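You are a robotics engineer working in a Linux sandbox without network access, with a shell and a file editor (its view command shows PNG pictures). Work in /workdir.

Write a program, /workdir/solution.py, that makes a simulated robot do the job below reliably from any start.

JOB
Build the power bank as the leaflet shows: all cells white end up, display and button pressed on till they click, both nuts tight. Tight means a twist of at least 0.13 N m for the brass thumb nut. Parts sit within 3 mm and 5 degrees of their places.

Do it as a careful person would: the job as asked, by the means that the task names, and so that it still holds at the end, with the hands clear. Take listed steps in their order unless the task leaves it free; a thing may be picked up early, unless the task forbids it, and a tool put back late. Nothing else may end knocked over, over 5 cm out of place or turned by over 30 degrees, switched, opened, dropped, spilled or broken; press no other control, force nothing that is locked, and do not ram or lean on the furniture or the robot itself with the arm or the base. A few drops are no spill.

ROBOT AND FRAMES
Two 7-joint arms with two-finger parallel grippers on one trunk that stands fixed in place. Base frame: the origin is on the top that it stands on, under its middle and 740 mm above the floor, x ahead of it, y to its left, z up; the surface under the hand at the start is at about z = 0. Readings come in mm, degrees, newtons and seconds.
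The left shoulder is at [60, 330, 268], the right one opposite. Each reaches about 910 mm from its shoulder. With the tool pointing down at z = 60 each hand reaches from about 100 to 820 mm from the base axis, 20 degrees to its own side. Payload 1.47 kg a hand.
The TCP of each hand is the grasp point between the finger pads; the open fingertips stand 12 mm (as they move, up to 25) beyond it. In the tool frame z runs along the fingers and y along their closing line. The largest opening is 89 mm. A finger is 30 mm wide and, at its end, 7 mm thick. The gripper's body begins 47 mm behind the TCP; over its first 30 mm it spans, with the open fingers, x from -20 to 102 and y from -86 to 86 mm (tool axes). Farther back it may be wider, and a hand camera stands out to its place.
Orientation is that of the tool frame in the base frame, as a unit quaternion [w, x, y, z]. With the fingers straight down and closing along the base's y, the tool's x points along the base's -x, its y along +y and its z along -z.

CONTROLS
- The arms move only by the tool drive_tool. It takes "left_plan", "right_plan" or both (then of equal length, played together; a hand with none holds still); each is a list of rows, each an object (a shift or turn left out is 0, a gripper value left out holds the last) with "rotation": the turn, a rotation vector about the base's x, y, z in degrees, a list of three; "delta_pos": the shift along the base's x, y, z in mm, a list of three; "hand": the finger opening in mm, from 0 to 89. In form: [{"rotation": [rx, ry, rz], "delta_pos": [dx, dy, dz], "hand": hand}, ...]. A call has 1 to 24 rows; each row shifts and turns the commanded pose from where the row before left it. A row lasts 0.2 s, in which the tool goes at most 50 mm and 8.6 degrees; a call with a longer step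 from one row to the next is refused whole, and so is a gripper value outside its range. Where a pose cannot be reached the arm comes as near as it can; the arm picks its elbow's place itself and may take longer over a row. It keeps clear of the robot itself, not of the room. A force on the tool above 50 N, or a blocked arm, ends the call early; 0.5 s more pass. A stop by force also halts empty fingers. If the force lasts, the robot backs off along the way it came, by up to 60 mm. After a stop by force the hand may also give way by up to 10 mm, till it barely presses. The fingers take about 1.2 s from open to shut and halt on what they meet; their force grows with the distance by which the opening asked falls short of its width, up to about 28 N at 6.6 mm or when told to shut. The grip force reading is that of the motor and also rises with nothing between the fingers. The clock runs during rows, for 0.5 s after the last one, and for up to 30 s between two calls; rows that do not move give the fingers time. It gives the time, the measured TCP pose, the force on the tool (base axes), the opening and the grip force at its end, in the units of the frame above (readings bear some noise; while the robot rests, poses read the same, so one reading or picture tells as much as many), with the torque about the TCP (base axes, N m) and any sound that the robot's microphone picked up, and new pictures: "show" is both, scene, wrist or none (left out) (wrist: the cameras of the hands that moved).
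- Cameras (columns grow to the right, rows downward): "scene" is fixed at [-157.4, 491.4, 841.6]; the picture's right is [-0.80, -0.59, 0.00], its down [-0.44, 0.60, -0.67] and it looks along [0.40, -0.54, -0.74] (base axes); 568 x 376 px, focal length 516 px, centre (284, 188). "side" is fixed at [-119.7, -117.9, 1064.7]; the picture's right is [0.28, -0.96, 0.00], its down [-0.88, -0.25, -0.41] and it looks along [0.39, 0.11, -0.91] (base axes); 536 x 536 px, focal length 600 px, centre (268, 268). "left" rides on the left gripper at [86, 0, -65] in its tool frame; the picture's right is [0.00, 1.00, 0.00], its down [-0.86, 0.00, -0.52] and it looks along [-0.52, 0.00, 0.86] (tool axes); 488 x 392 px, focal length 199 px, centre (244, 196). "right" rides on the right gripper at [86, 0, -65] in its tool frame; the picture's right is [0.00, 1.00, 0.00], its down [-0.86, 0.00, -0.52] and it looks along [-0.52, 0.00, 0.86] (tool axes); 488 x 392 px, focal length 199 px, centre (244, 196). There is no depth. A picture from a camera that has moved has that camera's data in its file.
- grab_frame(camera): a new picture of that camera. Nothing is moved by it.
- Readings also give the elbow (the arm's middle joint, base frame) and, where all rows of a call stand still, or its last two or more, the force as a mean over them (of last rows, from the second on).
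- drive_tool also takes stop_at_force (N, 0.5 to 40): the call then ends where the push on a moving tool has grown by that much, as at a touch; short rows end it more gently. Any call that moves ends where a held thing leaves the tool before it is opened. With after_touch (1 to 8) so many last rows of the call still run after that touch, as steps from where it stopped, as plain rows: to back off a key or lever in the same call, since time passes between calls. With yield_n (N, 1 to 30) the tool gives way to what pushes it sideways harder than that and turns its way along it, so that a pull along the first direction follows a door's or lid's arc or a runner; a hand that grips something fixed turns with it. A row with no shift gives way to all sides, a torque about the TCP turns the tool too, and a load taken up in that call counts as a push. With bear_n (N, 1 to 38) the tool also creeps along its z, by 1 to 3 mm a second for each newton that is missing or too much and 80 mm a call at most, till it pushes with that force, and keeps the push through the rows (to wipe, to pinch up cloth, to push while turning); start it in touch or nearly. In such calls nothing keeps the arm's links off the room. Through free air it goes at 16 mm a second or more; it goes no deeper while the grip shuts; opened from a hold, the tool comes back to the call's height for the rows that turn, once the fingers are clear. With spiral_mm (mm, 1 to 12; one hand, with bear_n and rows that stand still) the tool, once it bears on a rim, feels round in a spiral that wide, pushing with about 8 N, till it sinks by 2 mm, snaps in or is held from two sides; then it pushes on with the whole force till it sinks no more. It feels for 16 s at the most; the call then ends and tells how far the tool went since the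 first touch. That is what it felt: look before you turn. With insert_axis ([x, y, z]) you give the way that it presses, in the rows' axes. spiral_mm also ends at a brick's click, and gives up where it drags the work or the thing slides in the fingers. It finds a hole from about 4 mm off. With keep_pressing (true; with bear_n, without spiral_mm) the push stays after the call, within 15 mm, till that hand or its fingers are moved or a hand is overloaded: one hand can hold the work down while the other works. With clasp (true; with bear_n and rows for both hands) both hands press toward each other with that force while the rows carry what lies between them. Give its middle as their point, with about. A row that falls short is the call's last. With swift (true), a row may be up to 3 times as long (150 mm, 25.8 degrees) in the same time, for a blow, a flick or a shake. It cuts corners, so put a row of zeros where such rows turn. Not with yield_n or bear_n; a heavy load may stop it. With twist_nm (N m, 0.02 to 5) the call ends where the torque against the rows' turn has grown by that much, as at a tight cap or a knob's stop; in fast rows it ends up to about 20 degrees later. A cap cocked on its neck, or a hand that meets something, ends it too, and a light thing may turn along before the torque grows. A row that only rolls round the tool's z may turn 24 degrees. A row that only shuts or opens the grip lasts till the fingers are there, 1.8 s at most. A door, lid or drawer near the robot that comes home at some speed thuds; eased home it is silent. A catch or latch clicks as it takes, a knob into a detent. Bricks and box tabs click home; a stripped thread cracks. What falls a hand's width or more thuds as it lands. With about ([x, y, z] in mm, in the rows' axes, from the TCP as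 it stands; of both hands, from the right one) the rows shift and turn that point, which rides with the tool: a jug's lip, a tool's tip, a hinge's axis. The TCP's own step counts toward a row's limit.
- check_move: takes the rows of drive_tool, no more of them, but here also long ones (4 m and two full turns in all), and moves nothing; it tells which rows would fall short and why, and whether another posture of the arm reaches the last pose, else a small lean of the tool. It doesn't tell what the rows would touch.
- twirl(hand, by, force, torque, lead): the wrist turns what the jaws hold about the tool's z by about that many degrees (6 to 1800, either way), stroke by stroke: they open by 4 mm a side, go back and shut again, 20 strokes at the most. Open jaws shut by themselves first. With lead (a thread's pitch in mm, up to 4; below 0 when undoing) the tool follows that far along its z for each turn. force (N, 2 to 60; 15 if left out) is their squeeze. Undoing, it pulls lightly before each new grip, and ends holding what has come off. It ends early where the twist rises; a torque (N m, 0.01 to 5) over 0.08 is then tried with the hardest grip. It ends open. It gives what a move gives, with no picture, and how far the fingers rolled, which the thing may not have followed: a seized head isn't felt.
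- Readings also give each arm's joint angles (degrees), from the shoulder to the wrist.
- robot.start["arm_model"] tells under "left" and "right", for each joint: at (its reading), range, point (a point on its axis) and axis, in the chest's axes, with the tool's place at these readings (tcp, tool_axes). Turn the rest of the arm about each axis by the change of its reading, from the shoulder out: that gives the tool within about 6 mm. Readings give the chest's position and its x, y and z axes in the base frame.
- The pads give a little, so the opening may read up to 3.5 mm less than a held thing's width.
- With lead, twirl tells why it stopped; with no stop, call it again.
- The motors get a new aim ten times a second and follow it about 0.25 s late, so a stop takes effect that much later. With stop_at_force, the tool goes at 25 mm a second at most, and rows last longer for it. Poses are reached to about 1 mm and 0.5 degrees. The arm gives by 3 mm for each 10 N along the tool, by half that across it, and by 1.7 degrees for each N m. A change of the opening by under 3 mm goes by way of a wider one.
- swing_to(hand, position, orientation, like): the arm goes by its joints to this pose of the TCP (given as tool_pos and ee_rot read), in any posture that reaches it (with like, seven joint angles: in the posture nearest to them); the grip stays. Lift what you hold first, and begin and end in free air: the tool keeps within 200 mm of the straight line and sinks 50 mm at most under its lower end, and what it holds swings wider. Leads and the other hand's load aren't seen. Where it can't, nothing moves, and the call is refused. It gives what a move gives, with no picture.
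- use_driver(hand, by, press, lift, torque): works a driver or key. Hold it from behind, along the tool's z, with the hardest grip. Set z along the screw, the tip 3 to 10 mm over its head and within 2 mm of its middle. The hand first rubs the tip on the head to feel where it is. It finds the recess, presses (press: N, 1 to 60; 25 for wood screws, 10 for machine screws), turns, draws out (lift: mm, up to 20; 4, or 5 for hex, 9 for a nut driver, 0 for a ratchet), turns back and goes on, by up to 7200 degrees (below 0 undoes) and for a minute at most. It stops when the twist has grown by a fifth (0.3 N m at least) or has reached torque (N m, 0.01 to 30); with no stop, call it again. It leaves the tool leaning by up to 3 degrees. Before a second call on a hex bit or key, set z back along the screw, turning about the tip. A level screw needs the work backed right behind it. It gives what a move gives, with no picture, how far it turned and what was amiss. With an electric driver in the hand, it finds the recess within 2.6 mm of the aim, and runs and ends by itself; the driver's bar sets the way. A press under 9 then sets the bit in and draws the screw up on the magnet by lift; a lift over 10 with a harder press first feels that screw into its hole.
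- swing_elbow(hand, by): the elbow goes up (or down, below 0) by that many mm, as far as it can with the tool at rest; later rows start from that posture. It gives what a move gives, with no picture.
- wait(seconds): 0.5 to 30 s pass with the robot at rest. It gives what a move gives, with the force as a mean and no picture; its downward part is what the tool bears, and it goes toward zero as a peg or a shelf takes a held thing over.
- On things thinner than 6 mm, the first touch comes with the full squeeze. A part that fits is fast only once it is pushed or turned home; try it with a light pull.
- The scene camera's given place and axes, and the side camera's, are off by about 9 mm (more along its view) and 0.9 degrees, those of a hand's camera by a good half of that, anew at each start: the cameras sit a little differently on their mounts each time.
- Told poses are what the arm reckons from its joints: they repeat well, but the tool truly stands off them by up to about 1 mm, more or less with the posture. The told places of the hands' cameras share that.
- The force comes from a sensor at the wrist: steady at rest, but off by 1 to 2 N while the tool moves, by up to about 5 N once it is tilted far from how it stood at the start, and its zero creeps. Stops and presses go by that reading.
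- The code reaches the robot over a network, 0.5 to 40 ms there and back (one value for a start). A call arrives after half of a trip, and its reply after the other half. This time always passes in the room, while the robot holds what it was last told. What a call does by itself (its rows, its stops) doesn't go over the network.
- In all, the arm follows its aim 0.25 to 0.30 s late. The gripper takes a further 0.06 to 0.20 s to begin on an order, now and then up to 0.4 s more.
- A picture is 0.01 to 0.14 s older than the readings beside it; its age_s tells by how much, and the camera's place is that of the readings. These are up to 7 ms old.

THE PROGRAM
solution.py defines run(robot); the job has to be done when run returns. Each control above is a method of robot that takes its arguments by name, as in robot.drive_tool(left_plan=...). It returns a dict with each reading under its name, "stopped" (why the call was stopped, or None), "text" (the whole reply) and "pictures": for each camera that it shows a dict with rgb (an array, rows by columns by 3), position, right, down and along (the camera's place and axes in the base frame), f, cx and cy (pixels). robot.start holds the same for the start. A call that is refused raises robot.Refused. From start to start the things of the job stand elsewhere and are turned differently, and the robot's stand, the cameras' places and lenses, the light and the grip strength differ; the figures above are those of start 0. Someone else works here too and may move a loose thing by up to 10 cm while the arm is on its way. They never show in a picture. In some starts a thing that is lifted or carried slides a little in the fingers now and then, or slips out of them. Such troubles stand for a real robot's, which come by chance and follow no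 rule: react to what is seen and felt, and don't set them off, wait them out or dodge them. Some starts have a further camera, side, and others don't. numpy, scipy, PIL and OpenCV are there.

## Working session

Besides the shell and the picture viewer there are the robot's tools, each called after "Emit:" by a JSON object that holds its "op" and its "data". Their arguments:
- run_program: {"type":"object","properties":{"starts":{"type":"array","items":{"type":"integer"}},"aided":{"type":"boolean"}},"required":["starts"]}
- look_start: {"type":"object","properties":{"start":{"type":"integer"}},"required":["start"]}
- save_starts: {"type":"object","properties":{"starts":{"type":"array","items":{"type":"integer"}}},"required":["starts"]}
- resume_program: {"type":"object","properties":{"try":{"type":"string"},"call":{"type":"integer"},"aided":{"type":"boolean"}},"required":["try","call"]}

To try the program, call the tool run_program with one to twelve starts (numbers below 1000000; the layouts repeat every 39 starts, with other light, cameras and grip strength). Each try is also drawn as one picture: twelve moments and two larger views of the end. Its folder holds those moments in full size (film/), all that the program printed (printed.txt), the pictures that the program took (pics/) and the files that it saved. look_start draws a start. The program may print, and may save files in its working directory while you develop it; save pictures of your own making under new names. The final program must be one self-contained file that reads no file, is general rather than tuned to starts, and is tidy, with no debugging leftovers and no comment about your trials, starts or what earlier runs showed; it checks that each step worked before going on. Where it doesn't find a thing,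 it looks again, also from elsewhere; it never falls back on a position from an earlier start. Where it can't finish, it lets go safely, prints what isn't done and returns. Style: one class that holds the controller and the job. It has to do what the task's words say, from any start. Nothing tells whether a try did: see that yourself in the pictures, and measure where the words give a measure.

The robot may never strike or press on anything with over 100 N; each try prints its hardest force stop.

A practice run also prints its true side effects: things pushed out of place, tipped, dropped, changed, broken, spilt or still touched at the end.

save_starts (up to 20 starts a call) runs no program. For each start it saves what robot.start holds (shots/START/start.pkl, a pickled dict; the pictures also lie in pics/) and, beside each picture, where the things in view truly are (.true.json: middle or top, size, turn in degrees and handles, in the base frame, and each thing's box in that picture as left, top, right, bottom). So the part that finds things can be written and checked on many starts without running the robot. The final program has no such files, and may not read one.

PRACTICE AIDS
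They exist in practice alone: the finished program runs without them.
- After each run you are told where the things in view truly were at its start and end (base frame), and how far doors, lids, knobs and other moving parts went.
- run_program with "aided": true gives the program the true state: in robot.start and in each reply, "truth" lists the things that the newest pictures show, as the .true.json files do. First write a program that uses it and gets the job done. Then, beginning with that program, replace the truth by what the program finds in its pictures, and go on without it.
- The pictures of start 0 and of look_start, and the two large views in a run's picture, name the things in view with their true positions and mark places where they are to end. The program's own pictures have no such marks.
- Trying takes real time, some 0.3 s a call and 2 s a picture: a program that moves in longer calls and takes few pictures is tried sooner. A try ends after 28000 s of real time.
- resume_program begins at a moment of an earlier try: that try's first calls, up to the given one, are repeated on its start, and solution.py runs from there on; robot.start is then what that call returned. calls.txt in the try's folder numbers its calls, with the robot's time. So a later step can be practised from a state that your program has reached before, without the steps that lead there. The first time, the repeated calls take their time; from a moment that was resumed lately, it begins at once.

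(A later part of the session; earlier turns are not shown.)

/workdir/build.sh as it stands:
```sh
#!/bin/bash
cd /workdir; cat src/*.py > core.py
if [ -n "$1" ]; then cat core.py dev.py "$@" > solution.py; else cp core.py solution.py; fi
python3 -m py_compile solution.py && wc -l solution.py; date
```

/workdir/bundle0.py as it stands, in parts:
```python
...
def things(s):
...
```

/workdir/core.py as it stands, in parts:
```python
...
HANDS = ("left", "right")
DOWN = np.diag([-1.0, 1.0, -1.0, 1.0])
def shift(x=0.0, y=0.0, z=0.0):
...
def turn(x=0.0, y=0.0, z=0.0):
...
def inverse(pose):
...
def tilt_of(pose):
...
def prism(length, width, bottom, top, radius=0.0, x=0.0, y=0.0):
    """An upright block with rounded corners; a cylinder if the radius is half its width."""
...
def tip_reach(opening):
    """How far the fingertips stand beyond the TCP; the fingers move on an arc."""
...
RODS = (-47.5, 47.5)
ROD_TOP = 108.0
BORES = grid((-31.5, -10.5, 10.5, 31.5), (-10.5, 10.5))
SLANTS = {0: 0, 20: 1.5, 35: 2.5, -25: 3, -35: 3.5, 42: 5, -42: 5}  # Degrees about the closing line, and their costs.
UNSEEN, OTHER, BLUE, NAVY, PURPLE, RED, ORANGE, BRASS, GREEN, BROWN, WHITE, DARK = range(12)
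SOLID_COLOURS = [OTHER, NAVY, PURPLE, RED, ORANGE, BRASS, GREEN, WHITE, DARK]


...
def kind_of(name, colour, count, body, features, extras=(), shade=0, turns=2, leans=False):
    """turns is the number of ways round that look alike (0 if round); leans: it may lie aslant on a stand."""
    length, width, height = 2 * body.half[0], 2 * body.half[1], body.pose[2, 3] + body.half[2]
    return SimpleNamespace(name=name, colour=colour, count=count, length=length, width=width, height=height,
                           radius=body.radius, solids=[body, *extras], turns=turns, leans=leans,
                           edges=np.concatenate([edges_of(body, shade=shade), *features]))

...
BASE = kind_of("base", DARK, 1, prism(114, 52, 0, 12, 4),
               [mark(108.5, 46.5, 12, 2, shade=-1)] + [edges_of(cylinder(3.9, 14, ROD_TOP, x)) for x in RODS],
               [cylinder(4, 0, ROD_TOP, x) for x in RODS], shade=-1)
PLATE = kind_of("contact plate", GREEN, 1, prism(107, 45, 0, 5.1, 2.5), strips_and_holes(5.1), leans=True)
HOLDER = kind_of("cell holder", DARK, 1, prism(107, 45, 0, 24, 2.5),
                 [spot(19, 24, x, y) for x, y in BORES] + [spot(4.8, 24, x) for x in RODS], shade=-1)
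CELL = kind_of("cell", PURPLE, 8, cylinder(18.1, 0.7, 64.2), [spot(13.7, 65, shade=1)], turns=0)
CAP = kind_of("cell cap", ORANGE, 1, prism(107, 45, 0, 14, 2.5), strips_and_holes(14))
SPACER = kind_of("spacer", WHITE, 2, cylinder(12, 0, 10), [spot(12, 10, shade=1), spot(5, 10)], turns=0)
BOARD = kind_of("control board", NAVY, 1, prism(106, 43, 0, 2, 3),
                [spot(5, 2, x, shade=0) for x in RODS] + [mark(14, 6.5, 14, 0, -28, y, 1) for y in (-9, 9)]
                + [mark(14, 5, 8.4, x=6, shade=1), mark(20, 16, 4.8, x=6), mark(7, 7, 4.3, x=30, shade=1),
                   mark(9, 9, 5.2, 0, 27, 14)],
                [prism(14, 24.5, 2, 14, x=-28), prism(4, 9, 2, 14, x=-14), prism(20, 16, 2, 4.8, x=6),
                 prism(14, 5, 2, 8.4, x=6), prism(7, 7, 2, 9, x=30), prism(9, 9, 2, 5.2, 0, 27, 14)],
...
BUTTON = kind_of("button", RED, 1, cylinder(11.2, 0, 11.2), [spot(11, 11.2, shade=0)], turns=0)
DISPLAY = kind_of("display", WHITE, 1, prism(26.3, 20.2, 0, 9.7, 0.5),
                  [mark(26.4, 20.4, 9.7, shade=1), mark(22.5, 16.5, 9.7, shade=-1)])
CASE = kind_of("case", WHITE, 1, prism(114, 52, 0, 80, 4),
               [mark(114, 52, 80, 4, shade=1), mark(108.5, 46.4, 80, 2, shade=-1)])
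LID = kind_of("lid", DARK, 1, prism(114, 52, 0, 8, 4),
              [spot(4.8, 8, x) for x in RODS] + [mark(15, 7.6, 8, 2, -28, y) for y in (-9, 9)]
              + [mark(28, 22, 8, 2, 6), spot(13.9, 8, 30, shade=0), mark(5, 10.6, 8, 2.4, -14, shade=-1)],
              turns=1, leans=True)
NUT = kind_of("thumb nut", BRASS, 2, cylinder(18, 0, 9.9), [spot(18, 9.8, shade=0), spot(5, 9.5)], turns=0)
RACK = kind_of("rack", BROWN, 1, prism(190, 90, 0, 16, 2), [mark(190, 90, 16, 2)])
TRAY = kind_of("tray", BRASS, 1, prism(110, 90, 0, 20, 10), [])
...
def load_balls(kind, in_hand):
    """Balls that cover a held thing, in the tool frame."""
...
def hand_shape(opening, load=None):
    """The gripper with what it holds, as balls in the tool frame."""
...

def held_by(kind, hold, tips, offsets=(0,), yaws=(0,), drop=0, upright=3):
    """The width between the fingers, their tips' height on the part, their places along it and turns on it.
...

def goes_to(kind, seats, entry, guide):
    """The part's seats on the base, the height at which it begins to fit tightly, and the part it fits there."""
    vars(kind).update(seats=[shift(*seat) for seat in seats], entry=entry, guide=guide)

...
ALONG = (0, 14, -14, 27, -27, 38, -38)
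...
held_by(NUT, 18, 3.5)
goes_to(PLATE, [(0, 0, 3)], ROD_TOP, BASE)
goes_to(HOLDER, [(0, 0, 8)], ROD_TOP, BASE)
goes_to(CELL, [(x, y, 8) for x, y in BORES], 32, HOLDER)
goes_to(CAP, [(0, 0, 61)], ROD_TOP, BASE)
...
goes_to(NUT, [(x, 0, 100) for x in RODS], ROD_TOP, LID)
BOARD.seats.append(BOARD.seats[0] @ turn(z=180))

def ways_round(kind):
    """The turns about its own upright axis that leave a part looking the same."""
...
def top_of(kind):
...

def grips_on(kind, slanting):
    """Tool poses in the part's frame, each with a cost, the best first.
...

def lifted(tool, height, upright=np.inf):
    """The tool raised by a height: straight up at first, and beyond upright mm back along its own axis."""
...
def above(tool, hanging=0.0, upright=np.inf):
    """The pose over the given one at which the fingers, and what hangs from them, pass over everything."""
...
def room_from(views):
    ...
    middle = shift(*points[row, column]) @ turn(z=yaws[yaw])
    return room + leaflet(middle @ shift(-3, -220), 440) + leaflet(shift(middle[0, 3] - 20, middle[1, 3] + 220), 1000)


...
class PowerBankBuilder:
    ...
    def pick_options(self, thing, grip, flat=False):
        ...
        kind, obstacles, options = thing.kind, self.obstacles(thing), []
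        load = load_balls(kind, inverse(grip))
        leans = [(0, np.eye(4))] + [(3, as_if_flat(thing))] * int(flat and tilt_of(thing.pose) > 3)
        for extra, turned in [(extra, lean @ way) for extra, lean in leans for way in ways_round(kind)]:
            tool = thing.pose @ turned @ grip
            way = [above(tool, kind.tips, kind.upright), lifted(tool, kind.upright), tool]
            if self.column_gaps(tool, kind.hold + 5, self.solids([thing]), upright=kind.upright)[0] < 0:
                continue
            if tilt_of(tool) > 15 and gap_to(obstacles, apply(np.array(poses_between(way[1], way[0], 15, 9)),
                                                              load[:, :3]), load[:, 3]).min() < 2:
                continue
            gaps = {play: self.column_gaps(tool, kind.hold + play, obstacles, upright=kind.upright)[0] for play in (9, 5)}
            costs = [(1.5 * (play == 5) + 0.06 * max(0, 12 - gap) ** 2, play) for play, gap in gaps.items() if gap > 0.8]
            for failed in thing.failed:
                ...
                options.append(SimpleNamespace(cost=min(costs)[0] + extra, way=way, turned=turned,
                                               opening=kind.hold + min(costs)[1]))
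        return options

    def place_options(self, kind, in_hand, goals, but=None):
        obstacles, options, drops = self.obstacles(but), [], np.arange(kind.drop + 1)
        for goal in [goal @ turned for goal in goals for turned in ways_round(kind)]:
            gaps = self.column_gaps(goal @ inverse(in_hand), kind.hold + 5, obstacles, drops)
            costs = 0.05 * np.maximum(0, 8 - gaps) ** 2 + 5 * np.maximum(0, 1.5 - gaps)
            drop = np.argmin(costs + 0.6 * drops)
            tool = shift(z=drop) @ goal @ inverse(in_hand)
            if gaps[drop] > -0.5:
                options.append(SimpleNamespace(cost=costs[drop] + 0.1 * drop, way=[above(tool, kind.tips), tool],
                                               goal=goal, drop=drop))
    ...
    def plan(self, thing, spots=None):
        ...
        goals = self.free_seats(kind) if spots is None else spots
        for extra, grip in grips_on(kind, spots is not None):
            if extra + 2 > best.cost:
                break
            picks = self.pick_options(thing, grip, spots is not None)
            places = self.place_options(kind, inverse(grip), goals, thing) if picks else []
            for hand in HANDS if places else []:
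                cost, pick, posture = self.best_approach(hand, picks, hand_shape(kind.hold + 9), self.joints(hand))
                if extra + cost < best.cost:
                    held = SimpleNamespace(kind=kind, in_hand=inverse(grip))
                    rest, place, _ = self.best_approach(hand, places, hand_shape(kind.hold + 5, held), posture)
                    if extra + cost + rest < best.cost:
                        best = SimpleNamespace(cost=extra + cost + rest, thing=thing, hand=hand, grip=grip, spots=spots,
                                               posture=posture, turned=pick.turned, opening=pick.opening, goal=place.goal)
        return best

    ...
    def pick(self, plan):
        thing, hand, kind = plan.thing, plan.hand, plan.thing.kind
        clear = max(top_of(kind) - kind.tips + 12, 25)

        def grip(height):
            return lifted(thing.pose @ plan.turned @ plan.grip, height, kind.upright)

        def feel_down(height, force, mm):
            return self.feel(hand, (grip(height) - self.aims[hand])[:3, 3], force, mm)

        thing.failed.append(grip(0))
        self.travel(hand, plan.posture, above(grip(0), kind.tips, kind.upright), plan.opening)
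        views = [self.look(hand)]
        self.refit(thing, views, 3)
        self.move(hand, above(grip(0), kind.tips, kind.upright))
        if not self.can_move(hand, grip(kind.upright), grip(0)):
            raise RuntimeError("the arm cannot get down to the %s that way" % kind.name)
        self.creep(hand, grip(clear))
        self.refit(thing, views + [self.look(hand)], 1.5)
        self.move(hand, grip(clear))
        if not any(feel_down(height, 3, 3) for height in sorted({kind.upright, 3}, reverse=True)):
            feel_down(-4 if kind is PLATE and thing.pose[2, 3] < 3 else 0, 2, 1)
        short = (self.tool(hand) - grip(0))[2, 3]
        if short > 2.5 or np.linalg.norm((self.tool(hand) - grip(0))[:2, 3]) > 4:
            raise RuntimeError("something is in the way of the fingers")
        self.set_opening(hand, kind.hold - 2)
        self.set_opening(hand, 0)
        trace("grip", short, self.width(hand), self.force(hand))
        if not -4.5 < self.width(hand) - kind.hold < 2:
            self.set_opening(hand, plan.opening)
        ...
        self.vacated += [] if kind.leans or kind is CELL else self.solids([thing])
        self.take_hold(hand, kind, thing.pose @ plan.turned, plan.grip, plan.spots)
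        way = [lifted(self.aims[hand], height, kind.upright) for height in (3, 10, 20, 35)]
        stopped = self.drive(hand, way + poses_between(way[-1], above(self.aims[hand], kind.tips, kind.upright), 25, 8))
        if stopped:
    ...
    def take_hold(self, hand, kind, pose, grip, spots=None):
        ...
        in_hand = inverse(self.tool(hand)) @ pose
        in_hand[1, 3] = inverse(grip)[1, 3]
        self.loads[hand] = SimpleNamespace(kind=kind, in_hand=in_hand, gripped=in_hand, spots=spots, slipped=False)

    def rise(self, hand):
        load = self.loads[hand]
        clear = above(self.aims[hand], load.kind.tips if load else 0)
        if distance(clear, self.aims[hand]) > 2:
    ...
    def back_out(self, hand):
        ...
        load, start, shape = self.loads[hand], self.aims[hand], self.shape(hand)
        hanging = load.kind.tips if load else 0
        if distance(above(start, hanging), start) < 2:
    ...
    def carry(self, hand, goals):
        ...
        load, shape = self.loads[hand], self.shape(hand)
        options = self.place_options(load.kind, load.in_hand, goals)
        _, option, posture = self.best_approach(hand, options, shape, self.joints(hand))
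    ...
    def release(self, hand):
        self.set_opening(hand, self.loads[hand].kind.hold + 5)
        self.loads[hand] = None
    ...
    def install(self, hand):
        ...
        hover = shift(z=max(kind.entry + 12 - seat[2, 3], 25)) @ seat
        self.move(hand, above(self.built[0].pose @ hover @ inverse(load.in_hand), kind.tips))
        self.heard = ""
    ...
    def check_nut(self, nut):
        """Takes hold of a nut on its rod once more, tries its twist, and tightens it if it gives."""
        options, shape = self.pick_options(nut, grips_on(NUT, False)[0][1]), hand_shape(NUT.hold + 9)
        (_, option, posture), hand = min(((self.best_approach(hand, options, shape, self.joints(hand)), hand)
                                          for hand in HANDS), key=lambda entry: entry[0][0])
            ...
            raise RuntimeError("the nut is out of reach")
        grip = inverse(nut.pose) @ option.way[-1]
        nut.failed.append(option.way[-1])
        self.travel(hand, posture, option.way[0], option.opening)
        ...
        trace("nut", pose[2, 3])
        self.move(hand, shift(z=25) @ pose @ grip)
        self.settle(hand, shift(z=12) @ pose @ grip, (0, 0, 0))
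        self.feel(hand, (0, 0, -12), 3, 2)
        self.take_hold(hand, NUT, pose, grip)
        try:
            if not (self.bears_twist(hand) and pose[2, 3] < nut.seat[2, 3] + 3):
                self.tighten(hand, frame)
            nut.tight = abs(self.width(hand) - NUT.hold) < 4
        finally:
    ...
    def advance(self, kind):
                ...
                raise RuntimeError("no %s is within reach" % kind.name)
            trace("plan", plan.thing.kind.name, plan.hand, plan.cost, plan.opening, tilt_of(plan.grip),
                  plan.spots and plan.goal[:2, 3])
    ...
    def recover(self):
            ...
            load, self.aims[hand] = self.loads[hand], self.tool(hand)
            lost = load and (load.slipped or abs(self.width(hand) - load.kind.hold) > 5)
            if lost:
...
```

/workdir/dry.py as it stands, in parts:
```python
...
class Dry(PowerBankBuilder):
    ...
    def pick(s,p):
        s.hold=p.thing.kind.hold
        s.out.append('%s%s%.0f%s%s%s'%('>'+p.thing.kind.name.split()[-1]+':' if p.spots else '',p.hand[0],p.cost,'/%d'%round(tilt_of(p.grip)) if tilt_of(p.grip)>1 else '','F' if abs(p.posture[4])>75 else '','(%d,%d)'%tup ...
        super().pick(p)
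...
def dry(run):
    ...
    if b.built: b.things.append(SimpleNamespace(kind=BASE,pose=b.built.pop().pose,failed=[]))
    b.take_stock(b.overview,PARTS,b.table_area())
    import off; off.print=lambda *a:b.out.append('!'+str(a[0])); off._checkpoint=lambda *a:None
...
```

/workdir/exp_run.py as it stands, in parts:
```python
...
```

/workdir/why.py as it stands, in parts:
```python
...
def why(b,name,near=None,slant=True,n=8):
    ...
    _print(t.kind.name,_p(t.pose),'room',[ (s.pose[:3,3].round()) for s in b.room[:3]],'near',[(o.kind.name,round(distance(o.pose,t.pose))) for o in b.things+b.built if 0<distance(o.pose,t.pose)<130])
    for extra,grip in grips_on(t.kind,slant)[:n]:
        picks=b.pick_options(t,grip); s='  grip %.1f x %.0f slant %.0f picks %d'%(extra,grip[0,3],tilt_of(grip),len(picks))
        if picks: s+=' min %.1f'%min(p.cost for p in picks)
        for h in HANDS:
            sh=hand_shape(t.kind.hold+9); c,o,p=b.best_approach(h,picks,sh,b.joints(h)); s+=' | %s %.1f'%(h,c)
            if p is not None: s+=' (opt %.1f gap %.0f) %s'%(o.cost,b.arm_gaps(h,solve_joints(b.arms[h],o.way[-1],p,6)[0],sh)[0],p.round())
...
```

View /workdir/v/x.png

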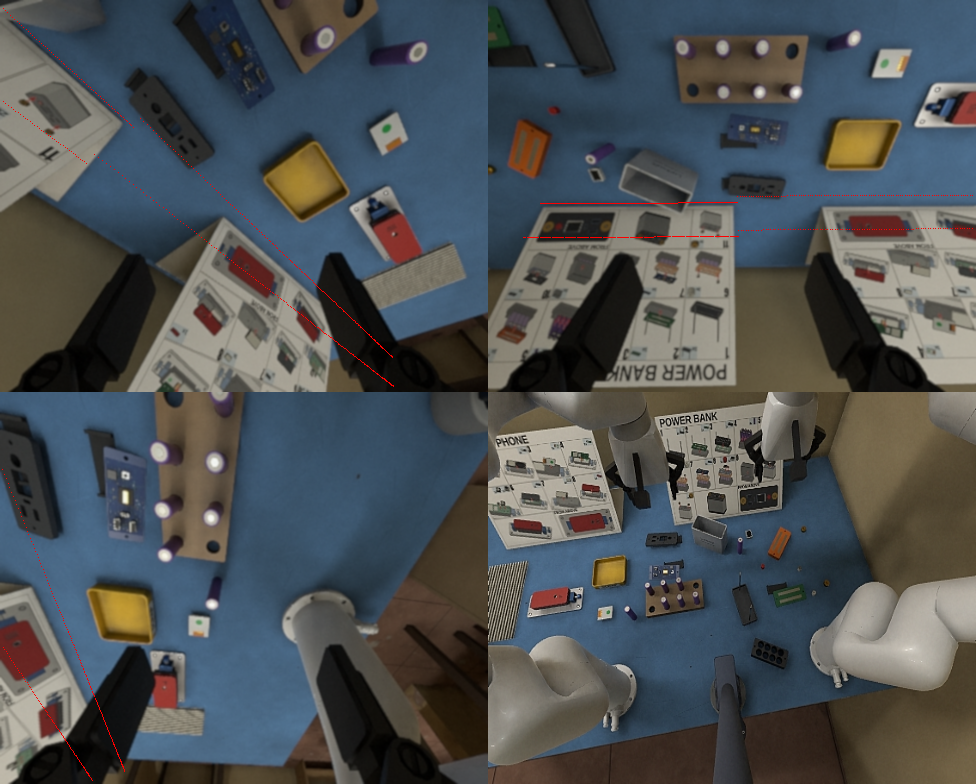

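```bash
cd /workdir; export OMP_NUM_THREADS=1; python3 - <<'E'
from ed import sub
import re
s=open('src/35_parts.py').read()
a=s.index('def held_by('); b=s.index('def goes_to(')
s=s[:a]+'''def held_by(kind, width, tips, offsets=(0,), yaws=(0,), slants=SLANTS):
    """Adds a way to hold a part: the width between the fingers, their tips' height, their places and turns on it.

    The first way is the one to fit it with. Further ones, and slanting grips, serve to fetch it from a tight place.
    A slanting hand holds a low part with the lower corner of its fingers, a tall one with the upper corner."""
    first, corner = not kind.grips, -6 if tips > 30 else 10
    kind.grips += [SimpleNamespace(width=width, tips=tips, fits=first and not slant,
                                   cost=slants[slant] + abs(x - offsets[0]) / 9 + 4 * (not first),
                                   pose=shift(x, 0, tips + abs(slant) / 20) @ turn(z=yaw) @ DOWN @ turn(y=slant)
                                   @ shift(corner * np.sign(slant), 0, -tip_reach(width)))
                   for slant in slants for x in offsets for yaw in yaws]
    kind.grips.sort(key=lambda grip: grip.cost)


'''+s[b:]
a=s.index('ALONG = '); b=s.index('goes_to(PLATE')
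s=s[:a]+'''CELL.upright = 20
held_by(BASE, 52, 4, (-16, 16, 0))
held_by(BASE, 4, 72, RODS[:1], (90, -90))
held_by(PLATE, 45, 0.5, ALONG, slants=NO_SLANT)
held_by(HOLDER, 45, 9, ALONG)
held_by(CELL, 18.2, 52)
held_by(CAP, 45, 2, ALONG)
held_by(SPACER, 12, 2)
held_by(BOARD, 24.5, 4, (-28,), (0, 180), NO_SLANT)
held_by(BOARD, 23, 7.5, (-23.5,), (90, -90))
held_by(BUTTON, 11.2, 4)
held_by(DISPLAY, 20.2, 2.5, (0, 5, -5))
held_by(CASE, 52, 55, ALONG)
held_by(LID, 52, 1, ALONG, (0, 180), NO_SLANT)
held_by(NUT, 18, 3.5)
'''+s[b:]
a=s.index('def grips_on('); b=s.index('def lifted(')
s=s[:a]+s[b:]
open('src/35_parts.py','w').write(s)
sub('35_parts.py',
('and their costs.\n','and their costs.\nNO_SLANT = {0: 0}\nALONG = (0, 14, -14, 27, -27, 38, -38)\n'),
('''    """turns is the number of ways round that look alike (0 if round); leans: it may lie aslant on a stand."""''',
'''    """turns is the number of ways round that look alike (0 if round); leans: it may lie aslant on a stand.

    upright is how far it has to be lifted straight up before it may go sideways."""'''),
('turns=turns, leans=leans,\n','turns=turns, leans=leans,\n                           grips=[], upright=3,'),
('upright=3,                           edges','upright=3, edges'),
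('''def goes_to(kind, seats, entry, guide):
    """The part's seats on the base, the height at which it begins to fit tightly, and the part it fits there."""
    vars(kind).update(seats=[shift(*seat) for seat in seats], entry=entry, guide=guide)''',
'''def goes_to(kind, seats, entry, guide, drop=0):
    """The part's seats on the base, the height at which it begins to fit tightly, and the part it fits there.

    drop is how far above its seat the part may be let go if the fingers cannot follow it all the way."""
    vars(kind).update(seats=[shift(*seat) for seat in seats], entry=entry, guide=guide, drop=drop)'''),
('goes_to(PLATE, [(0, 0, 3)], ROD_TOP, BASE)','goes_to(PLATE, [(0, 0, 3)], ROD_TOP, BASE, drop=17)'),
('BORES], 32, HOLDER)','BORES], 32, HOLDER, drop=16)'),
('BOARD.seats.append','BASE.drop = 0\nBOARD.seats.append'))
sub('40_finding.py',
('''    return room + leaflet(middle @ shift(-3, -220), 440) + leaflet(shift(middle[0, 3] - 20, middle[1, 3] + 220), 1000)
''','''    end = shift(*middle[:2, 3]) @ shift(y=220)
    bare = MAP_STEP * np.argmin(np.r_[blue[row + 20, column + 118:] > 0.4, False])
    return (room + leaflet(middle @ shift(-3, -220), 440)
            + leaflet(end @ shift(40), 1000) + leaflet(end @ shift(-20, bare), 1000))
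'''))
sub('70_handling.py',
('load = load_balls(kind, inverse(grip))','load = load_balls(kind, inverse(grip.pose))'),
('''            tool = thing.pose @ turned @ grip
            way = [above(tool, kind.tips, kind.upright), lifted(tool, kind.upright), tool]
            if self.column_gaps(tool, kind.hold + 5, self.solids([thing]), upright=kind.upright)[0] < 0:
                continue
''','''            tool = thing.pose @ turned @ grip.pose
            way = [above(tool, grip.tips, kind.upright), lifted(tool, kind.upright), tool]
'''),
('''            gaps = {play: self.column_gaps(tool, kind.hold + play, obstacles, upright=kind.upright)[0] for play in (9, 5)}
''','''            gaps = {play: self.column_gaps(tool, grip.width + play, obstacles, upright=kind.upright)[0] for play in (9, 5)
                    if self.column_gaps(tool, grip.width + play, self.solids([thing]), upright=kind.upright)[0] > 0}
'''),
('opening=kind.hold + min(costs)[1]','opening=grip.width + min(costs)[1]'),
('''    def place_options(self, kind, in_hand, goals, but=None):
        obstacles, options, drops = self.obstacles(but), [], np.arange(kind.drop + 1)
        for goal in [goal @ turned for goal in goals for turned in ways_round(kind)]:
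            gaps = self.column_gaps(goal @ inverse(in_hand), kind.hold + 5, obstacles, drops)
''','''    def place_options(self, load, goals, but=None):
        obstacles, options, drops = self.obstacles(but), [], np.arange(load.kind.drop + 1)
        for goal in [goal @ turned for goal in goals for turned in ways_round(load.kind)]:
            gaps = self.column_gaps(goal @ inverse(load.in_hand), load.grip.width + 5, obstacles, drops)
'''),
('tool = shift(z=drop) @ goal @ inverse(in_hand)','tool = shift(z=drop) @ goal @ inverse(load.in_hand)'),
('way=[above(tool, kind.tips), tool],','way=[above(tool, load.grip.tips), tool],'),
('''        for extra, grip in grips_on(kind, spots is not None):
            if extra + 2 > best.cost:
                break
            picks = self.pick_options(thing, grip, spots is not None)
            places = self.place_options(kind, inverse(grip), goals, thing) if picks else []
            for hand in HANDS if places else []:
                cost, pick, posture = self.best_approach(hand, picks, hand_shape(kind.hold + 9), self.joints(hand))
                if extra + cost < best.cost:
                    held = SimpleNamespace(kind=kind, in_hand=inverse(grip))
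                    rest, place, _ = self.best_approach(hand, places, hand_shape(kind.hold + 5, held), posture)
                    if extra + cost + rest < best.cost:
                        best = SimpleNamespace(cost=extra + cost + rest, thing=thing, hand=hand, grip=grip, spots=spots,
                                               posture=posture, turned=pick.turned, opening=pick.opening, goal=place.goal)
''','''        for grip in [grip for grip in kind.grips if grip.fits or spots is not None]:
            if grip.cost + 2 > best.cost:
                break
            load = SimpleNamespace(kind=kind, grip=grip, in_hand=inverse(grip.pose))
            picks = self.pick_options(thing, grip, spots is not None)
            places = self.place_options(load, goals, thing) if picks else []
            for hand in HANDS if places else []:
                cost, pick, posture = self.best_approach(hand, picks, hand_shape(grip.width + 9), self.joints(hand))
                if grip.cost + cost < best.cost:
                    rest, place, _ = self.best_approach(hand, places, hand_shape(grip.width + 5, load), posture)
                    if grip.cost + cost + rest < best.cost:
                        best = SimpleNamespace(cost=grip.cost + cost + rest, thing=thing, hand=hand, grip=grip,
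                                               spots=spots, posture=posture, turned=pick.turned,
                                               opening=pick.opening, goal=place.goal)
'''),
('''        thing, hand, kind = plan.thing, plan.hand, plan.thing.kind
        clear = max(top_of(kind) - kind.tips + 12, 25)

        def grip(height):
            return lifted(thing.pose @ plan.turned @ plan.grip, height, kind.upright)

        def feel_down(height, force, mm):
            return self.feel(hand, (grip(height) - self.aims[hand])[:3, 3], force, mm)

        thing.failed.append(grip(0))
        self.travel(hand, plan.posture, above(grip(0), kind.tips, kind.upright), plan.opening)
        views = [self.look(hand)]
        self.refit(thing, views, 3)
        self.move(hand, above(grip(0), kind.tips, kind.upright))
        if not self.can_move(hand, grip(kind.upright), grip(0)):
            raise RuntimeError("the arm cannot get down to the %s that way" % kind.name)
        self.creep(hand, grip(clear))
        self.refit(thing, views + [self.look(hand)], 1.5)
        self.move(hand, grip(clear))
''','''        thing, hand, kind, grip = plan.thing, plan.hand, plan.thing.kind, plan.grip
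        clear = max((top_of(kind) if grip.tips > kind.height else kind.height) - grip.tips + 12, 25)

        def tool(height):
            return lifted(thing.pose @ plan.turned @ grip.pose, height, kind.upright)

        def feel_down(height, force, mm):
            return self.feel(hand, (tool(height) - self.aims[hand])[:3, 3], force, mm)

        thing.failed.append(tool(0))
        self.travel(hand, plan.posture, above(tool(0), grip.tips, kind.upright), plan.opening)
        views = [self.look(hand)]
        self.refit(thing, views, 3)
        self.move(hand, above(tool(0), grip.tips, kind.upright))
        if not self.can_move(hand, tool(kind.upright), tool(0)):
            raise RuntimeError("the arm cannot get down to the %s that way" % kind.name)
        self.creep(hand, tool(clear))
        self.refit(thing, views + [self.look(hand)], 1.5)
        self.move(hand, tool(clear))
'''),
('''        short = (self.tool(hand) - grip(0))[2, 3]
        if short > 2.5 or np.linalg.norm((self.tool(hand) - grip(0))[:2, 3]) > 4:''','''        short = (self.tool(hand) - tool(0))[2, 3]
        if short > 2.5 or np.linalg.norm((self.tool(hand) - tool(0))[:2, 3]) > 4:'''),
('self.set_opening(hand, kind.hold - 2)','self.set_opening(hand, grip.width - 2)'),
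('self.width(hand) - kind.hold < 2','self.width(hand) - grip.width < 2'),
('thing.pose @ plan.turned, plan.grip, plan.spots)','thing.pose @ plan.turned, grip, plan.spots)'),
('above(self.aims[hand], kind.tips, kind.upright), 25, 8))','above(self.aims[hand], grip.tips, kind.upright), 25, 8))'),
('in_hand[1, 3] = inverse(grip)[1, 3]','in_hand[1, 3] = inverse(grip.pose)[1, 3]'),
('SimpleNamespace(kind=kind, in_hand=in_hand, gripped=in_hand, spots=spots, slipped=False)','SimpleNamespace(kind=kind, grip=grip, in_hand=in_hand, gripped=in_hand, spots=spots,\n                                           slipped=False)'),
('clear = above(self.aims[hand], load.kind.tips if load else 0)','clear = above(self.aims[hand], load.grip.tips if load else 0)'),
('hanging = load.kind.tips if load else 0','hanging = load.grip.tips if load else 0'),
('self.place_options(load.kind, load.in_hand, goals)','self.place_options(load, goals)'),
('self.loads[hand].kind.hold + 5','self.loads[hand].grip.width + 5'),
('inverse(load.in_hand), kind.tips))','inverse(load.in_hand), load.grip.tips))'),
('''        options, shape = self.pick_options(nut, grips_on(NUT, False)[0][1]), hand_shape(NUT.hold + 9)
''','''        grip = NUT.grips[0]
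        options, shape = self.pick_options(nut, grip), hand_shape(grip.width + 9)
'''),
('''        grip = inverse(nut.pose) @ option.way[-1]
''',''),
('''        self.move(hand, shift(z=25) @ pose @ grip)
        self.settle(hand, shift(z=12) @ pose @ grip, (0, 0, 0))
        self.feel(hand, (0, 0, -12), 3, 2)
        self.take_hold(hand, NUT, pose, grip)
''','''        self.move(hand, shift(z=25) @ pose @ option.turned @ grip.pose)
        self.settle(hand, shift(z=12) @ pose @ option.turned @ grip.pose, (0, 0, 0))
        self.feel(hand, (0, 0, -12), 3, 2)
        self.take_hold(hand, NUT, pose @ option.turned, grip)
'''),
('abs(self.width(hand) - NUT.hold) < 4','abs(self.width(hand) - grip.width) < 4'),
('tilt_of(plan.grip),','tilt_of(plan.grip.pose), plan.grip.width,'),
('abs(self.width(hand) - load.kind.hold) > 5','abs(self.width(hand) - load.grip.width) > 5'),
)
for f,prs in {'dry.py':[('s.hold=p.thing.kind.hold','s.hold=p.grip.width'),('tilt_of(p.grip)','tilt_of(p.grip.pose)'),("'F' if abs(p.posture[4])>75 else ''","'F'*int(abs(p.posture[4])>75)+'*'*(p.grip.width!=p.thing.kind.grips[0].width)"),('b.take_stock(b.overview','b.room=room_from(b.overview); b.take_stock(b.overview')],
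 'why.py':[('for extra,grip in grips_on(t.kind,slant)[:n]:','for grip in t.kind.grips[:n]:'),('(extra,grip[0,3],tilt_of(grip),len(picks))','(grip.cost,grip.pose[0,3],tilt_of(grip.pose),len(picks))'),('t.kind.hold+9','grip.width+9'),('b.pick_options(t,grip)','b.pick_options(t,grip,True)')]}.items():
    s=open(f).read()
    for a,b in prs: s=s.replace(a,b)
    open(f,'w').write(s)
E
./build.sh exp_run.py; grep -n 'kind\.hold\|kind\.tips\|grips_on\|NUT\.hold' core.py; (timeout 500 python3 dry.py 038_start13 037_start19 037_start11 > dry2.txt 2>&1 &) ; timeout 500 python3 dry.py 038_start16 038_start26 037_start21 | cut -c1-600; cut -c1-600 dry2.txt
```

```text
1905 solution.py
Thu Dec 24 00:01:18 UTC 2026
038_start16 |bas >base:l5(137,-167) |pla l6 |hol l4 |cel l1 l1 l3 l6 l5 l5 l7 r7 |cap l3 |spa l3 r5 |boa >board:l16/25*(95,-2) l2 |but r4 |dis r3 |cas r4 |lid r5 |nut r2 r3 [] swings 77 33s
038_start26 |bas |pla l6 |hol >holder:l7/20(235,-369) l2 |cel l1 l2 l2 l4 r6 r5 r6 l6 |cap l1 |spa l3 l2 |boa >board:r11*(197,1) l3 |but l2 |dis r4 |cas r3 |lid l5 |nut l3 r4 [] swings 90 38s
037_start21 |bas >base:r8(258,-363) |pla r7 |hol r7 |cel r2 l2 l2 l3 l5 l5 r9(290,-454) >cell:r12/35(91,-450) r6 |cap >cap:r12/35(8,-460) r3 |spa r4 >spacer:r11/35(138,-468) r4 |boa l2 |but r6 |dis r4 |cas r2 |lid >lid:r15(437,-180) r3 |nut r3 r3 [] swings 101 125s
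038_start13 |bas |pla l8 |hol l3 |cel l1 l1 l3 l3 r6 r5 r6 r7 |cap r2 |spa l5 l4 |boa r3 |but l3 |dis l2 |cas l1 |lid l2 |nut r4 >nut:l7/20(249,-377) l2 [] swings 79 38s
037_start19 |bas >base:r10/35*(172,-352) |pla >case:r8(461,-272) r7 |hol >holder:r8/35(133,-486) r2 |cel r1 r2 r2 r3 r4 r5 r4 r5 |cap r3 |spa l4 r5 |boa r1 |but r3 |dis r3 |cas r2 |lid r2 |nut l3 r4 [] swings 76 42s
037_start11 |bas |pla l6 |hol r3 |cel r1 r1 r4 r4 r5 l6 r6 r5 |cap r2 |spa r3 l4 |boa l2 |but >button:r26/42(147,-329) r2 |dis r2 |cas r2 |lid l4 |nut l3 l4 [] swings 82 40s
```

```bash
cd /workdir; export OMP_NUM_THREADS=1; cat > dryt.py <<'E'
# dry run from the true places of a saved start
import dry,off,pickle,json
from off import *
from off import _print
NAMES={'power bank base':BASE,'green contact plate':PLATE,'black cell holder':HOLDER,'purple cell':CELL,'orange cell cap':CAP,'white spacer':SPACER,'blue control board':BOARD,'silver case':CASE}
def kind_for(n):
    if n in NAMES: return NAMES[n]
    for k in (BUTTON,DISPLAY,LID,NUT,RACK,TRAY):
        if k.name in n: return k
def state(s,k=0):
    b=PowerBankBuilder(SimpleNamespace(start=pickle.load(open('shots/%s/start.pkl'%s,'rb'))))
    b.overview=[b.view(h,b.robot.start['pictures'][h]) for h in HANDS]; b.room=room_from(b.overview)
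    th={}
    for f in glob.glob('shots/%s/pics/*.true.json'%s):
        for t in json.load(open(f))['things']: th[t['name'],tuple(t['centre'])]=t
    other=[]
    for t in th.values():
        k=kind_for(t['name'])
        if k is None: other.append(t['name']); continue
        z=t['foot_top_z'][0] if k.leans and t['tilt']<3 else 4*k.leans
        b.things.append(SimpleNamespace(kind=k,pose=shift(*t['centre'][:2],z)@turn(z=t['yaw']),failed=[]))
    b.vacated=[prism(420,900,0,10,x=260,y=-130)]
    return b
if __name__=='__main__':
    dry.st=state; dry.Dry.take_stock=lambda *a:None
    for s in sys.argv[1:]: dry.dry(s)
E
(timeout 560 python3 dryt.py 28 29 30 31 32 > dry2.txt 2>&1 &) ; timeout 560 python3 dryt.py 33 34 36 37 38 6 | cut -c1-600; sleep 20; cut -c1-600 dry2.txt
```

```text
33 |bas |pla r5 |hol r7 |cel r2 l2 r3 l4 l5 r6 r5 >cell:r9/20(177,284) r4 |cap r8 |spa l5 l4 |boa r9(97,134) |but MISSING |dis MISSING |cas l2 |lid MISSING |nut MISSING MISSING [] swings 73 34s
34 |bas |pla l8 |hol l2 |cel l1 l1 l3 l5 l5 r6 r5 l6 |cap r6 |spa r3 l4 |boa >board:l11/35*(138,-40) r2 |but MISSING |dis MISSING |cas r1 |lid MISSING |nut MISSING MISSING [] swings 63 21s
36 |bas |pla l8 |hol r8 |cel r1 r1 r2 r3 r4 r5 r5 >cell:r7/20(256,354) r4 |cap r2 |spa r4 >spacer:l20/35(150,-311) l3 |boa r4 |but MISSING |dis MISSING |cas r2 |lid MISSING |nut MISSING MISSING [] swings 57 42s
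37 |bas >base:l3(234,-237) |pla r8 |hol r4 |cel r1 r1 l3 l4 l4 l4 r6 r5 |cap r3 |spa r4 r8 |boa r3 |but MISSING |dis MISSING |cas r2 |lid MISSING |nut MISSING MISSING [] swings 55 28s
38 |bas |pla l5 |hol r10(257,-413) |cel r1 r1 r2 r3 r5 r5 r6 >cell:r9/25(41,198) r5 |cap r3 |spa r3 l4 |boa l2 |but MISSING |dis MISSING |cas l2 |lid MISSING |nut MISSING MISSING [] swings 45 40s
6 |bas >base:l5*(102,-168) |pla l12(242,-380) |hol >holder:r14/25(158,-453) r2 |cel r1 r1 r3 r3 l5 l5 l5 l4 |cap r3 |spa l4 r5 |boa r1 |but MISSING |dis MISSING |cas r2 |lid MISSING |nut MISSING MISSING [] swings 64 43s
28 |bas |pla l6 |hol l4 |cel l1 r2 r2 r3 r5 r4 r5 r7 |cap r3 |spa r3 r3 |boa r3 |but MISSING |dis MISSING |cas r1 |lid MISSING |nut MISSING MISSING [] swings 41 18s
29 |bas >base:l5(84,-125) |pla l6 |hol l7 |cel l1 l2 l2 l3 l4 l5 l4 r6 |cap r7 |spa r7 r5 |boa r3 |but MISSING |dis MISSING |cas r2 |lid MISSING |nut MISSING MISSING [] swings 41 20s
30 |bas |pla l6 |hol l8 |cel l1 l2 l2 l3 r6 r5 l6 >cell:r12/35(151,270) r5 |cap r2 |spa l4 l6 |boa l2 |but MISSING |dis MISSING |cas l2 |lid MISSING |nut MISSING MISSING [] swings 56 55s
31 |bas >base:l3(378,-299) |pla l10(271,-353) |hol r5 |cel r2 r1 r1 r4 r4 r4 l6 l6 |cap >cap:r16/35(150,-443) r3 |spa l4 >spacer:l10/35(170,-298) l3 |boa l2 |but MISSING |dis MISSING |cas r4 |lid MISSING |nut MISSING MISSING [] swings 71 64s
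32 |bas |pla l5 |hol r4 |cel r1 r2 r2 r5 r5 r6 l6 >cell:r9/20(264,380) r5 |cap l8 |spa l5 r5 |boa l5 |but MISSING |dis MISSING |cas l1 |lid MISSING |nut MISSING MISSING [] swings 67 44s
```

```bash
cd /workdir; python3 - <<'E'
import json,glob,collections
c=collections.Counter()
for f in glob.glob('shots/28/pics/*.true.json'):
    for t in json.load(open(f))['things']: c[t['name']]+=1
print(c)
E
./build.sh exp_run.py
```

```text
Counter({'purple cell': 32, 'white spacer': 8, 'power bank base': 4, 'green contact plate': 4, 'black cell holder': 4, 'orange cell cap': 4, 'blue control board': 4, 'silver case': 4})
1905 solution.py
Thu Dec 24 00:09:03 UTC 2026
```

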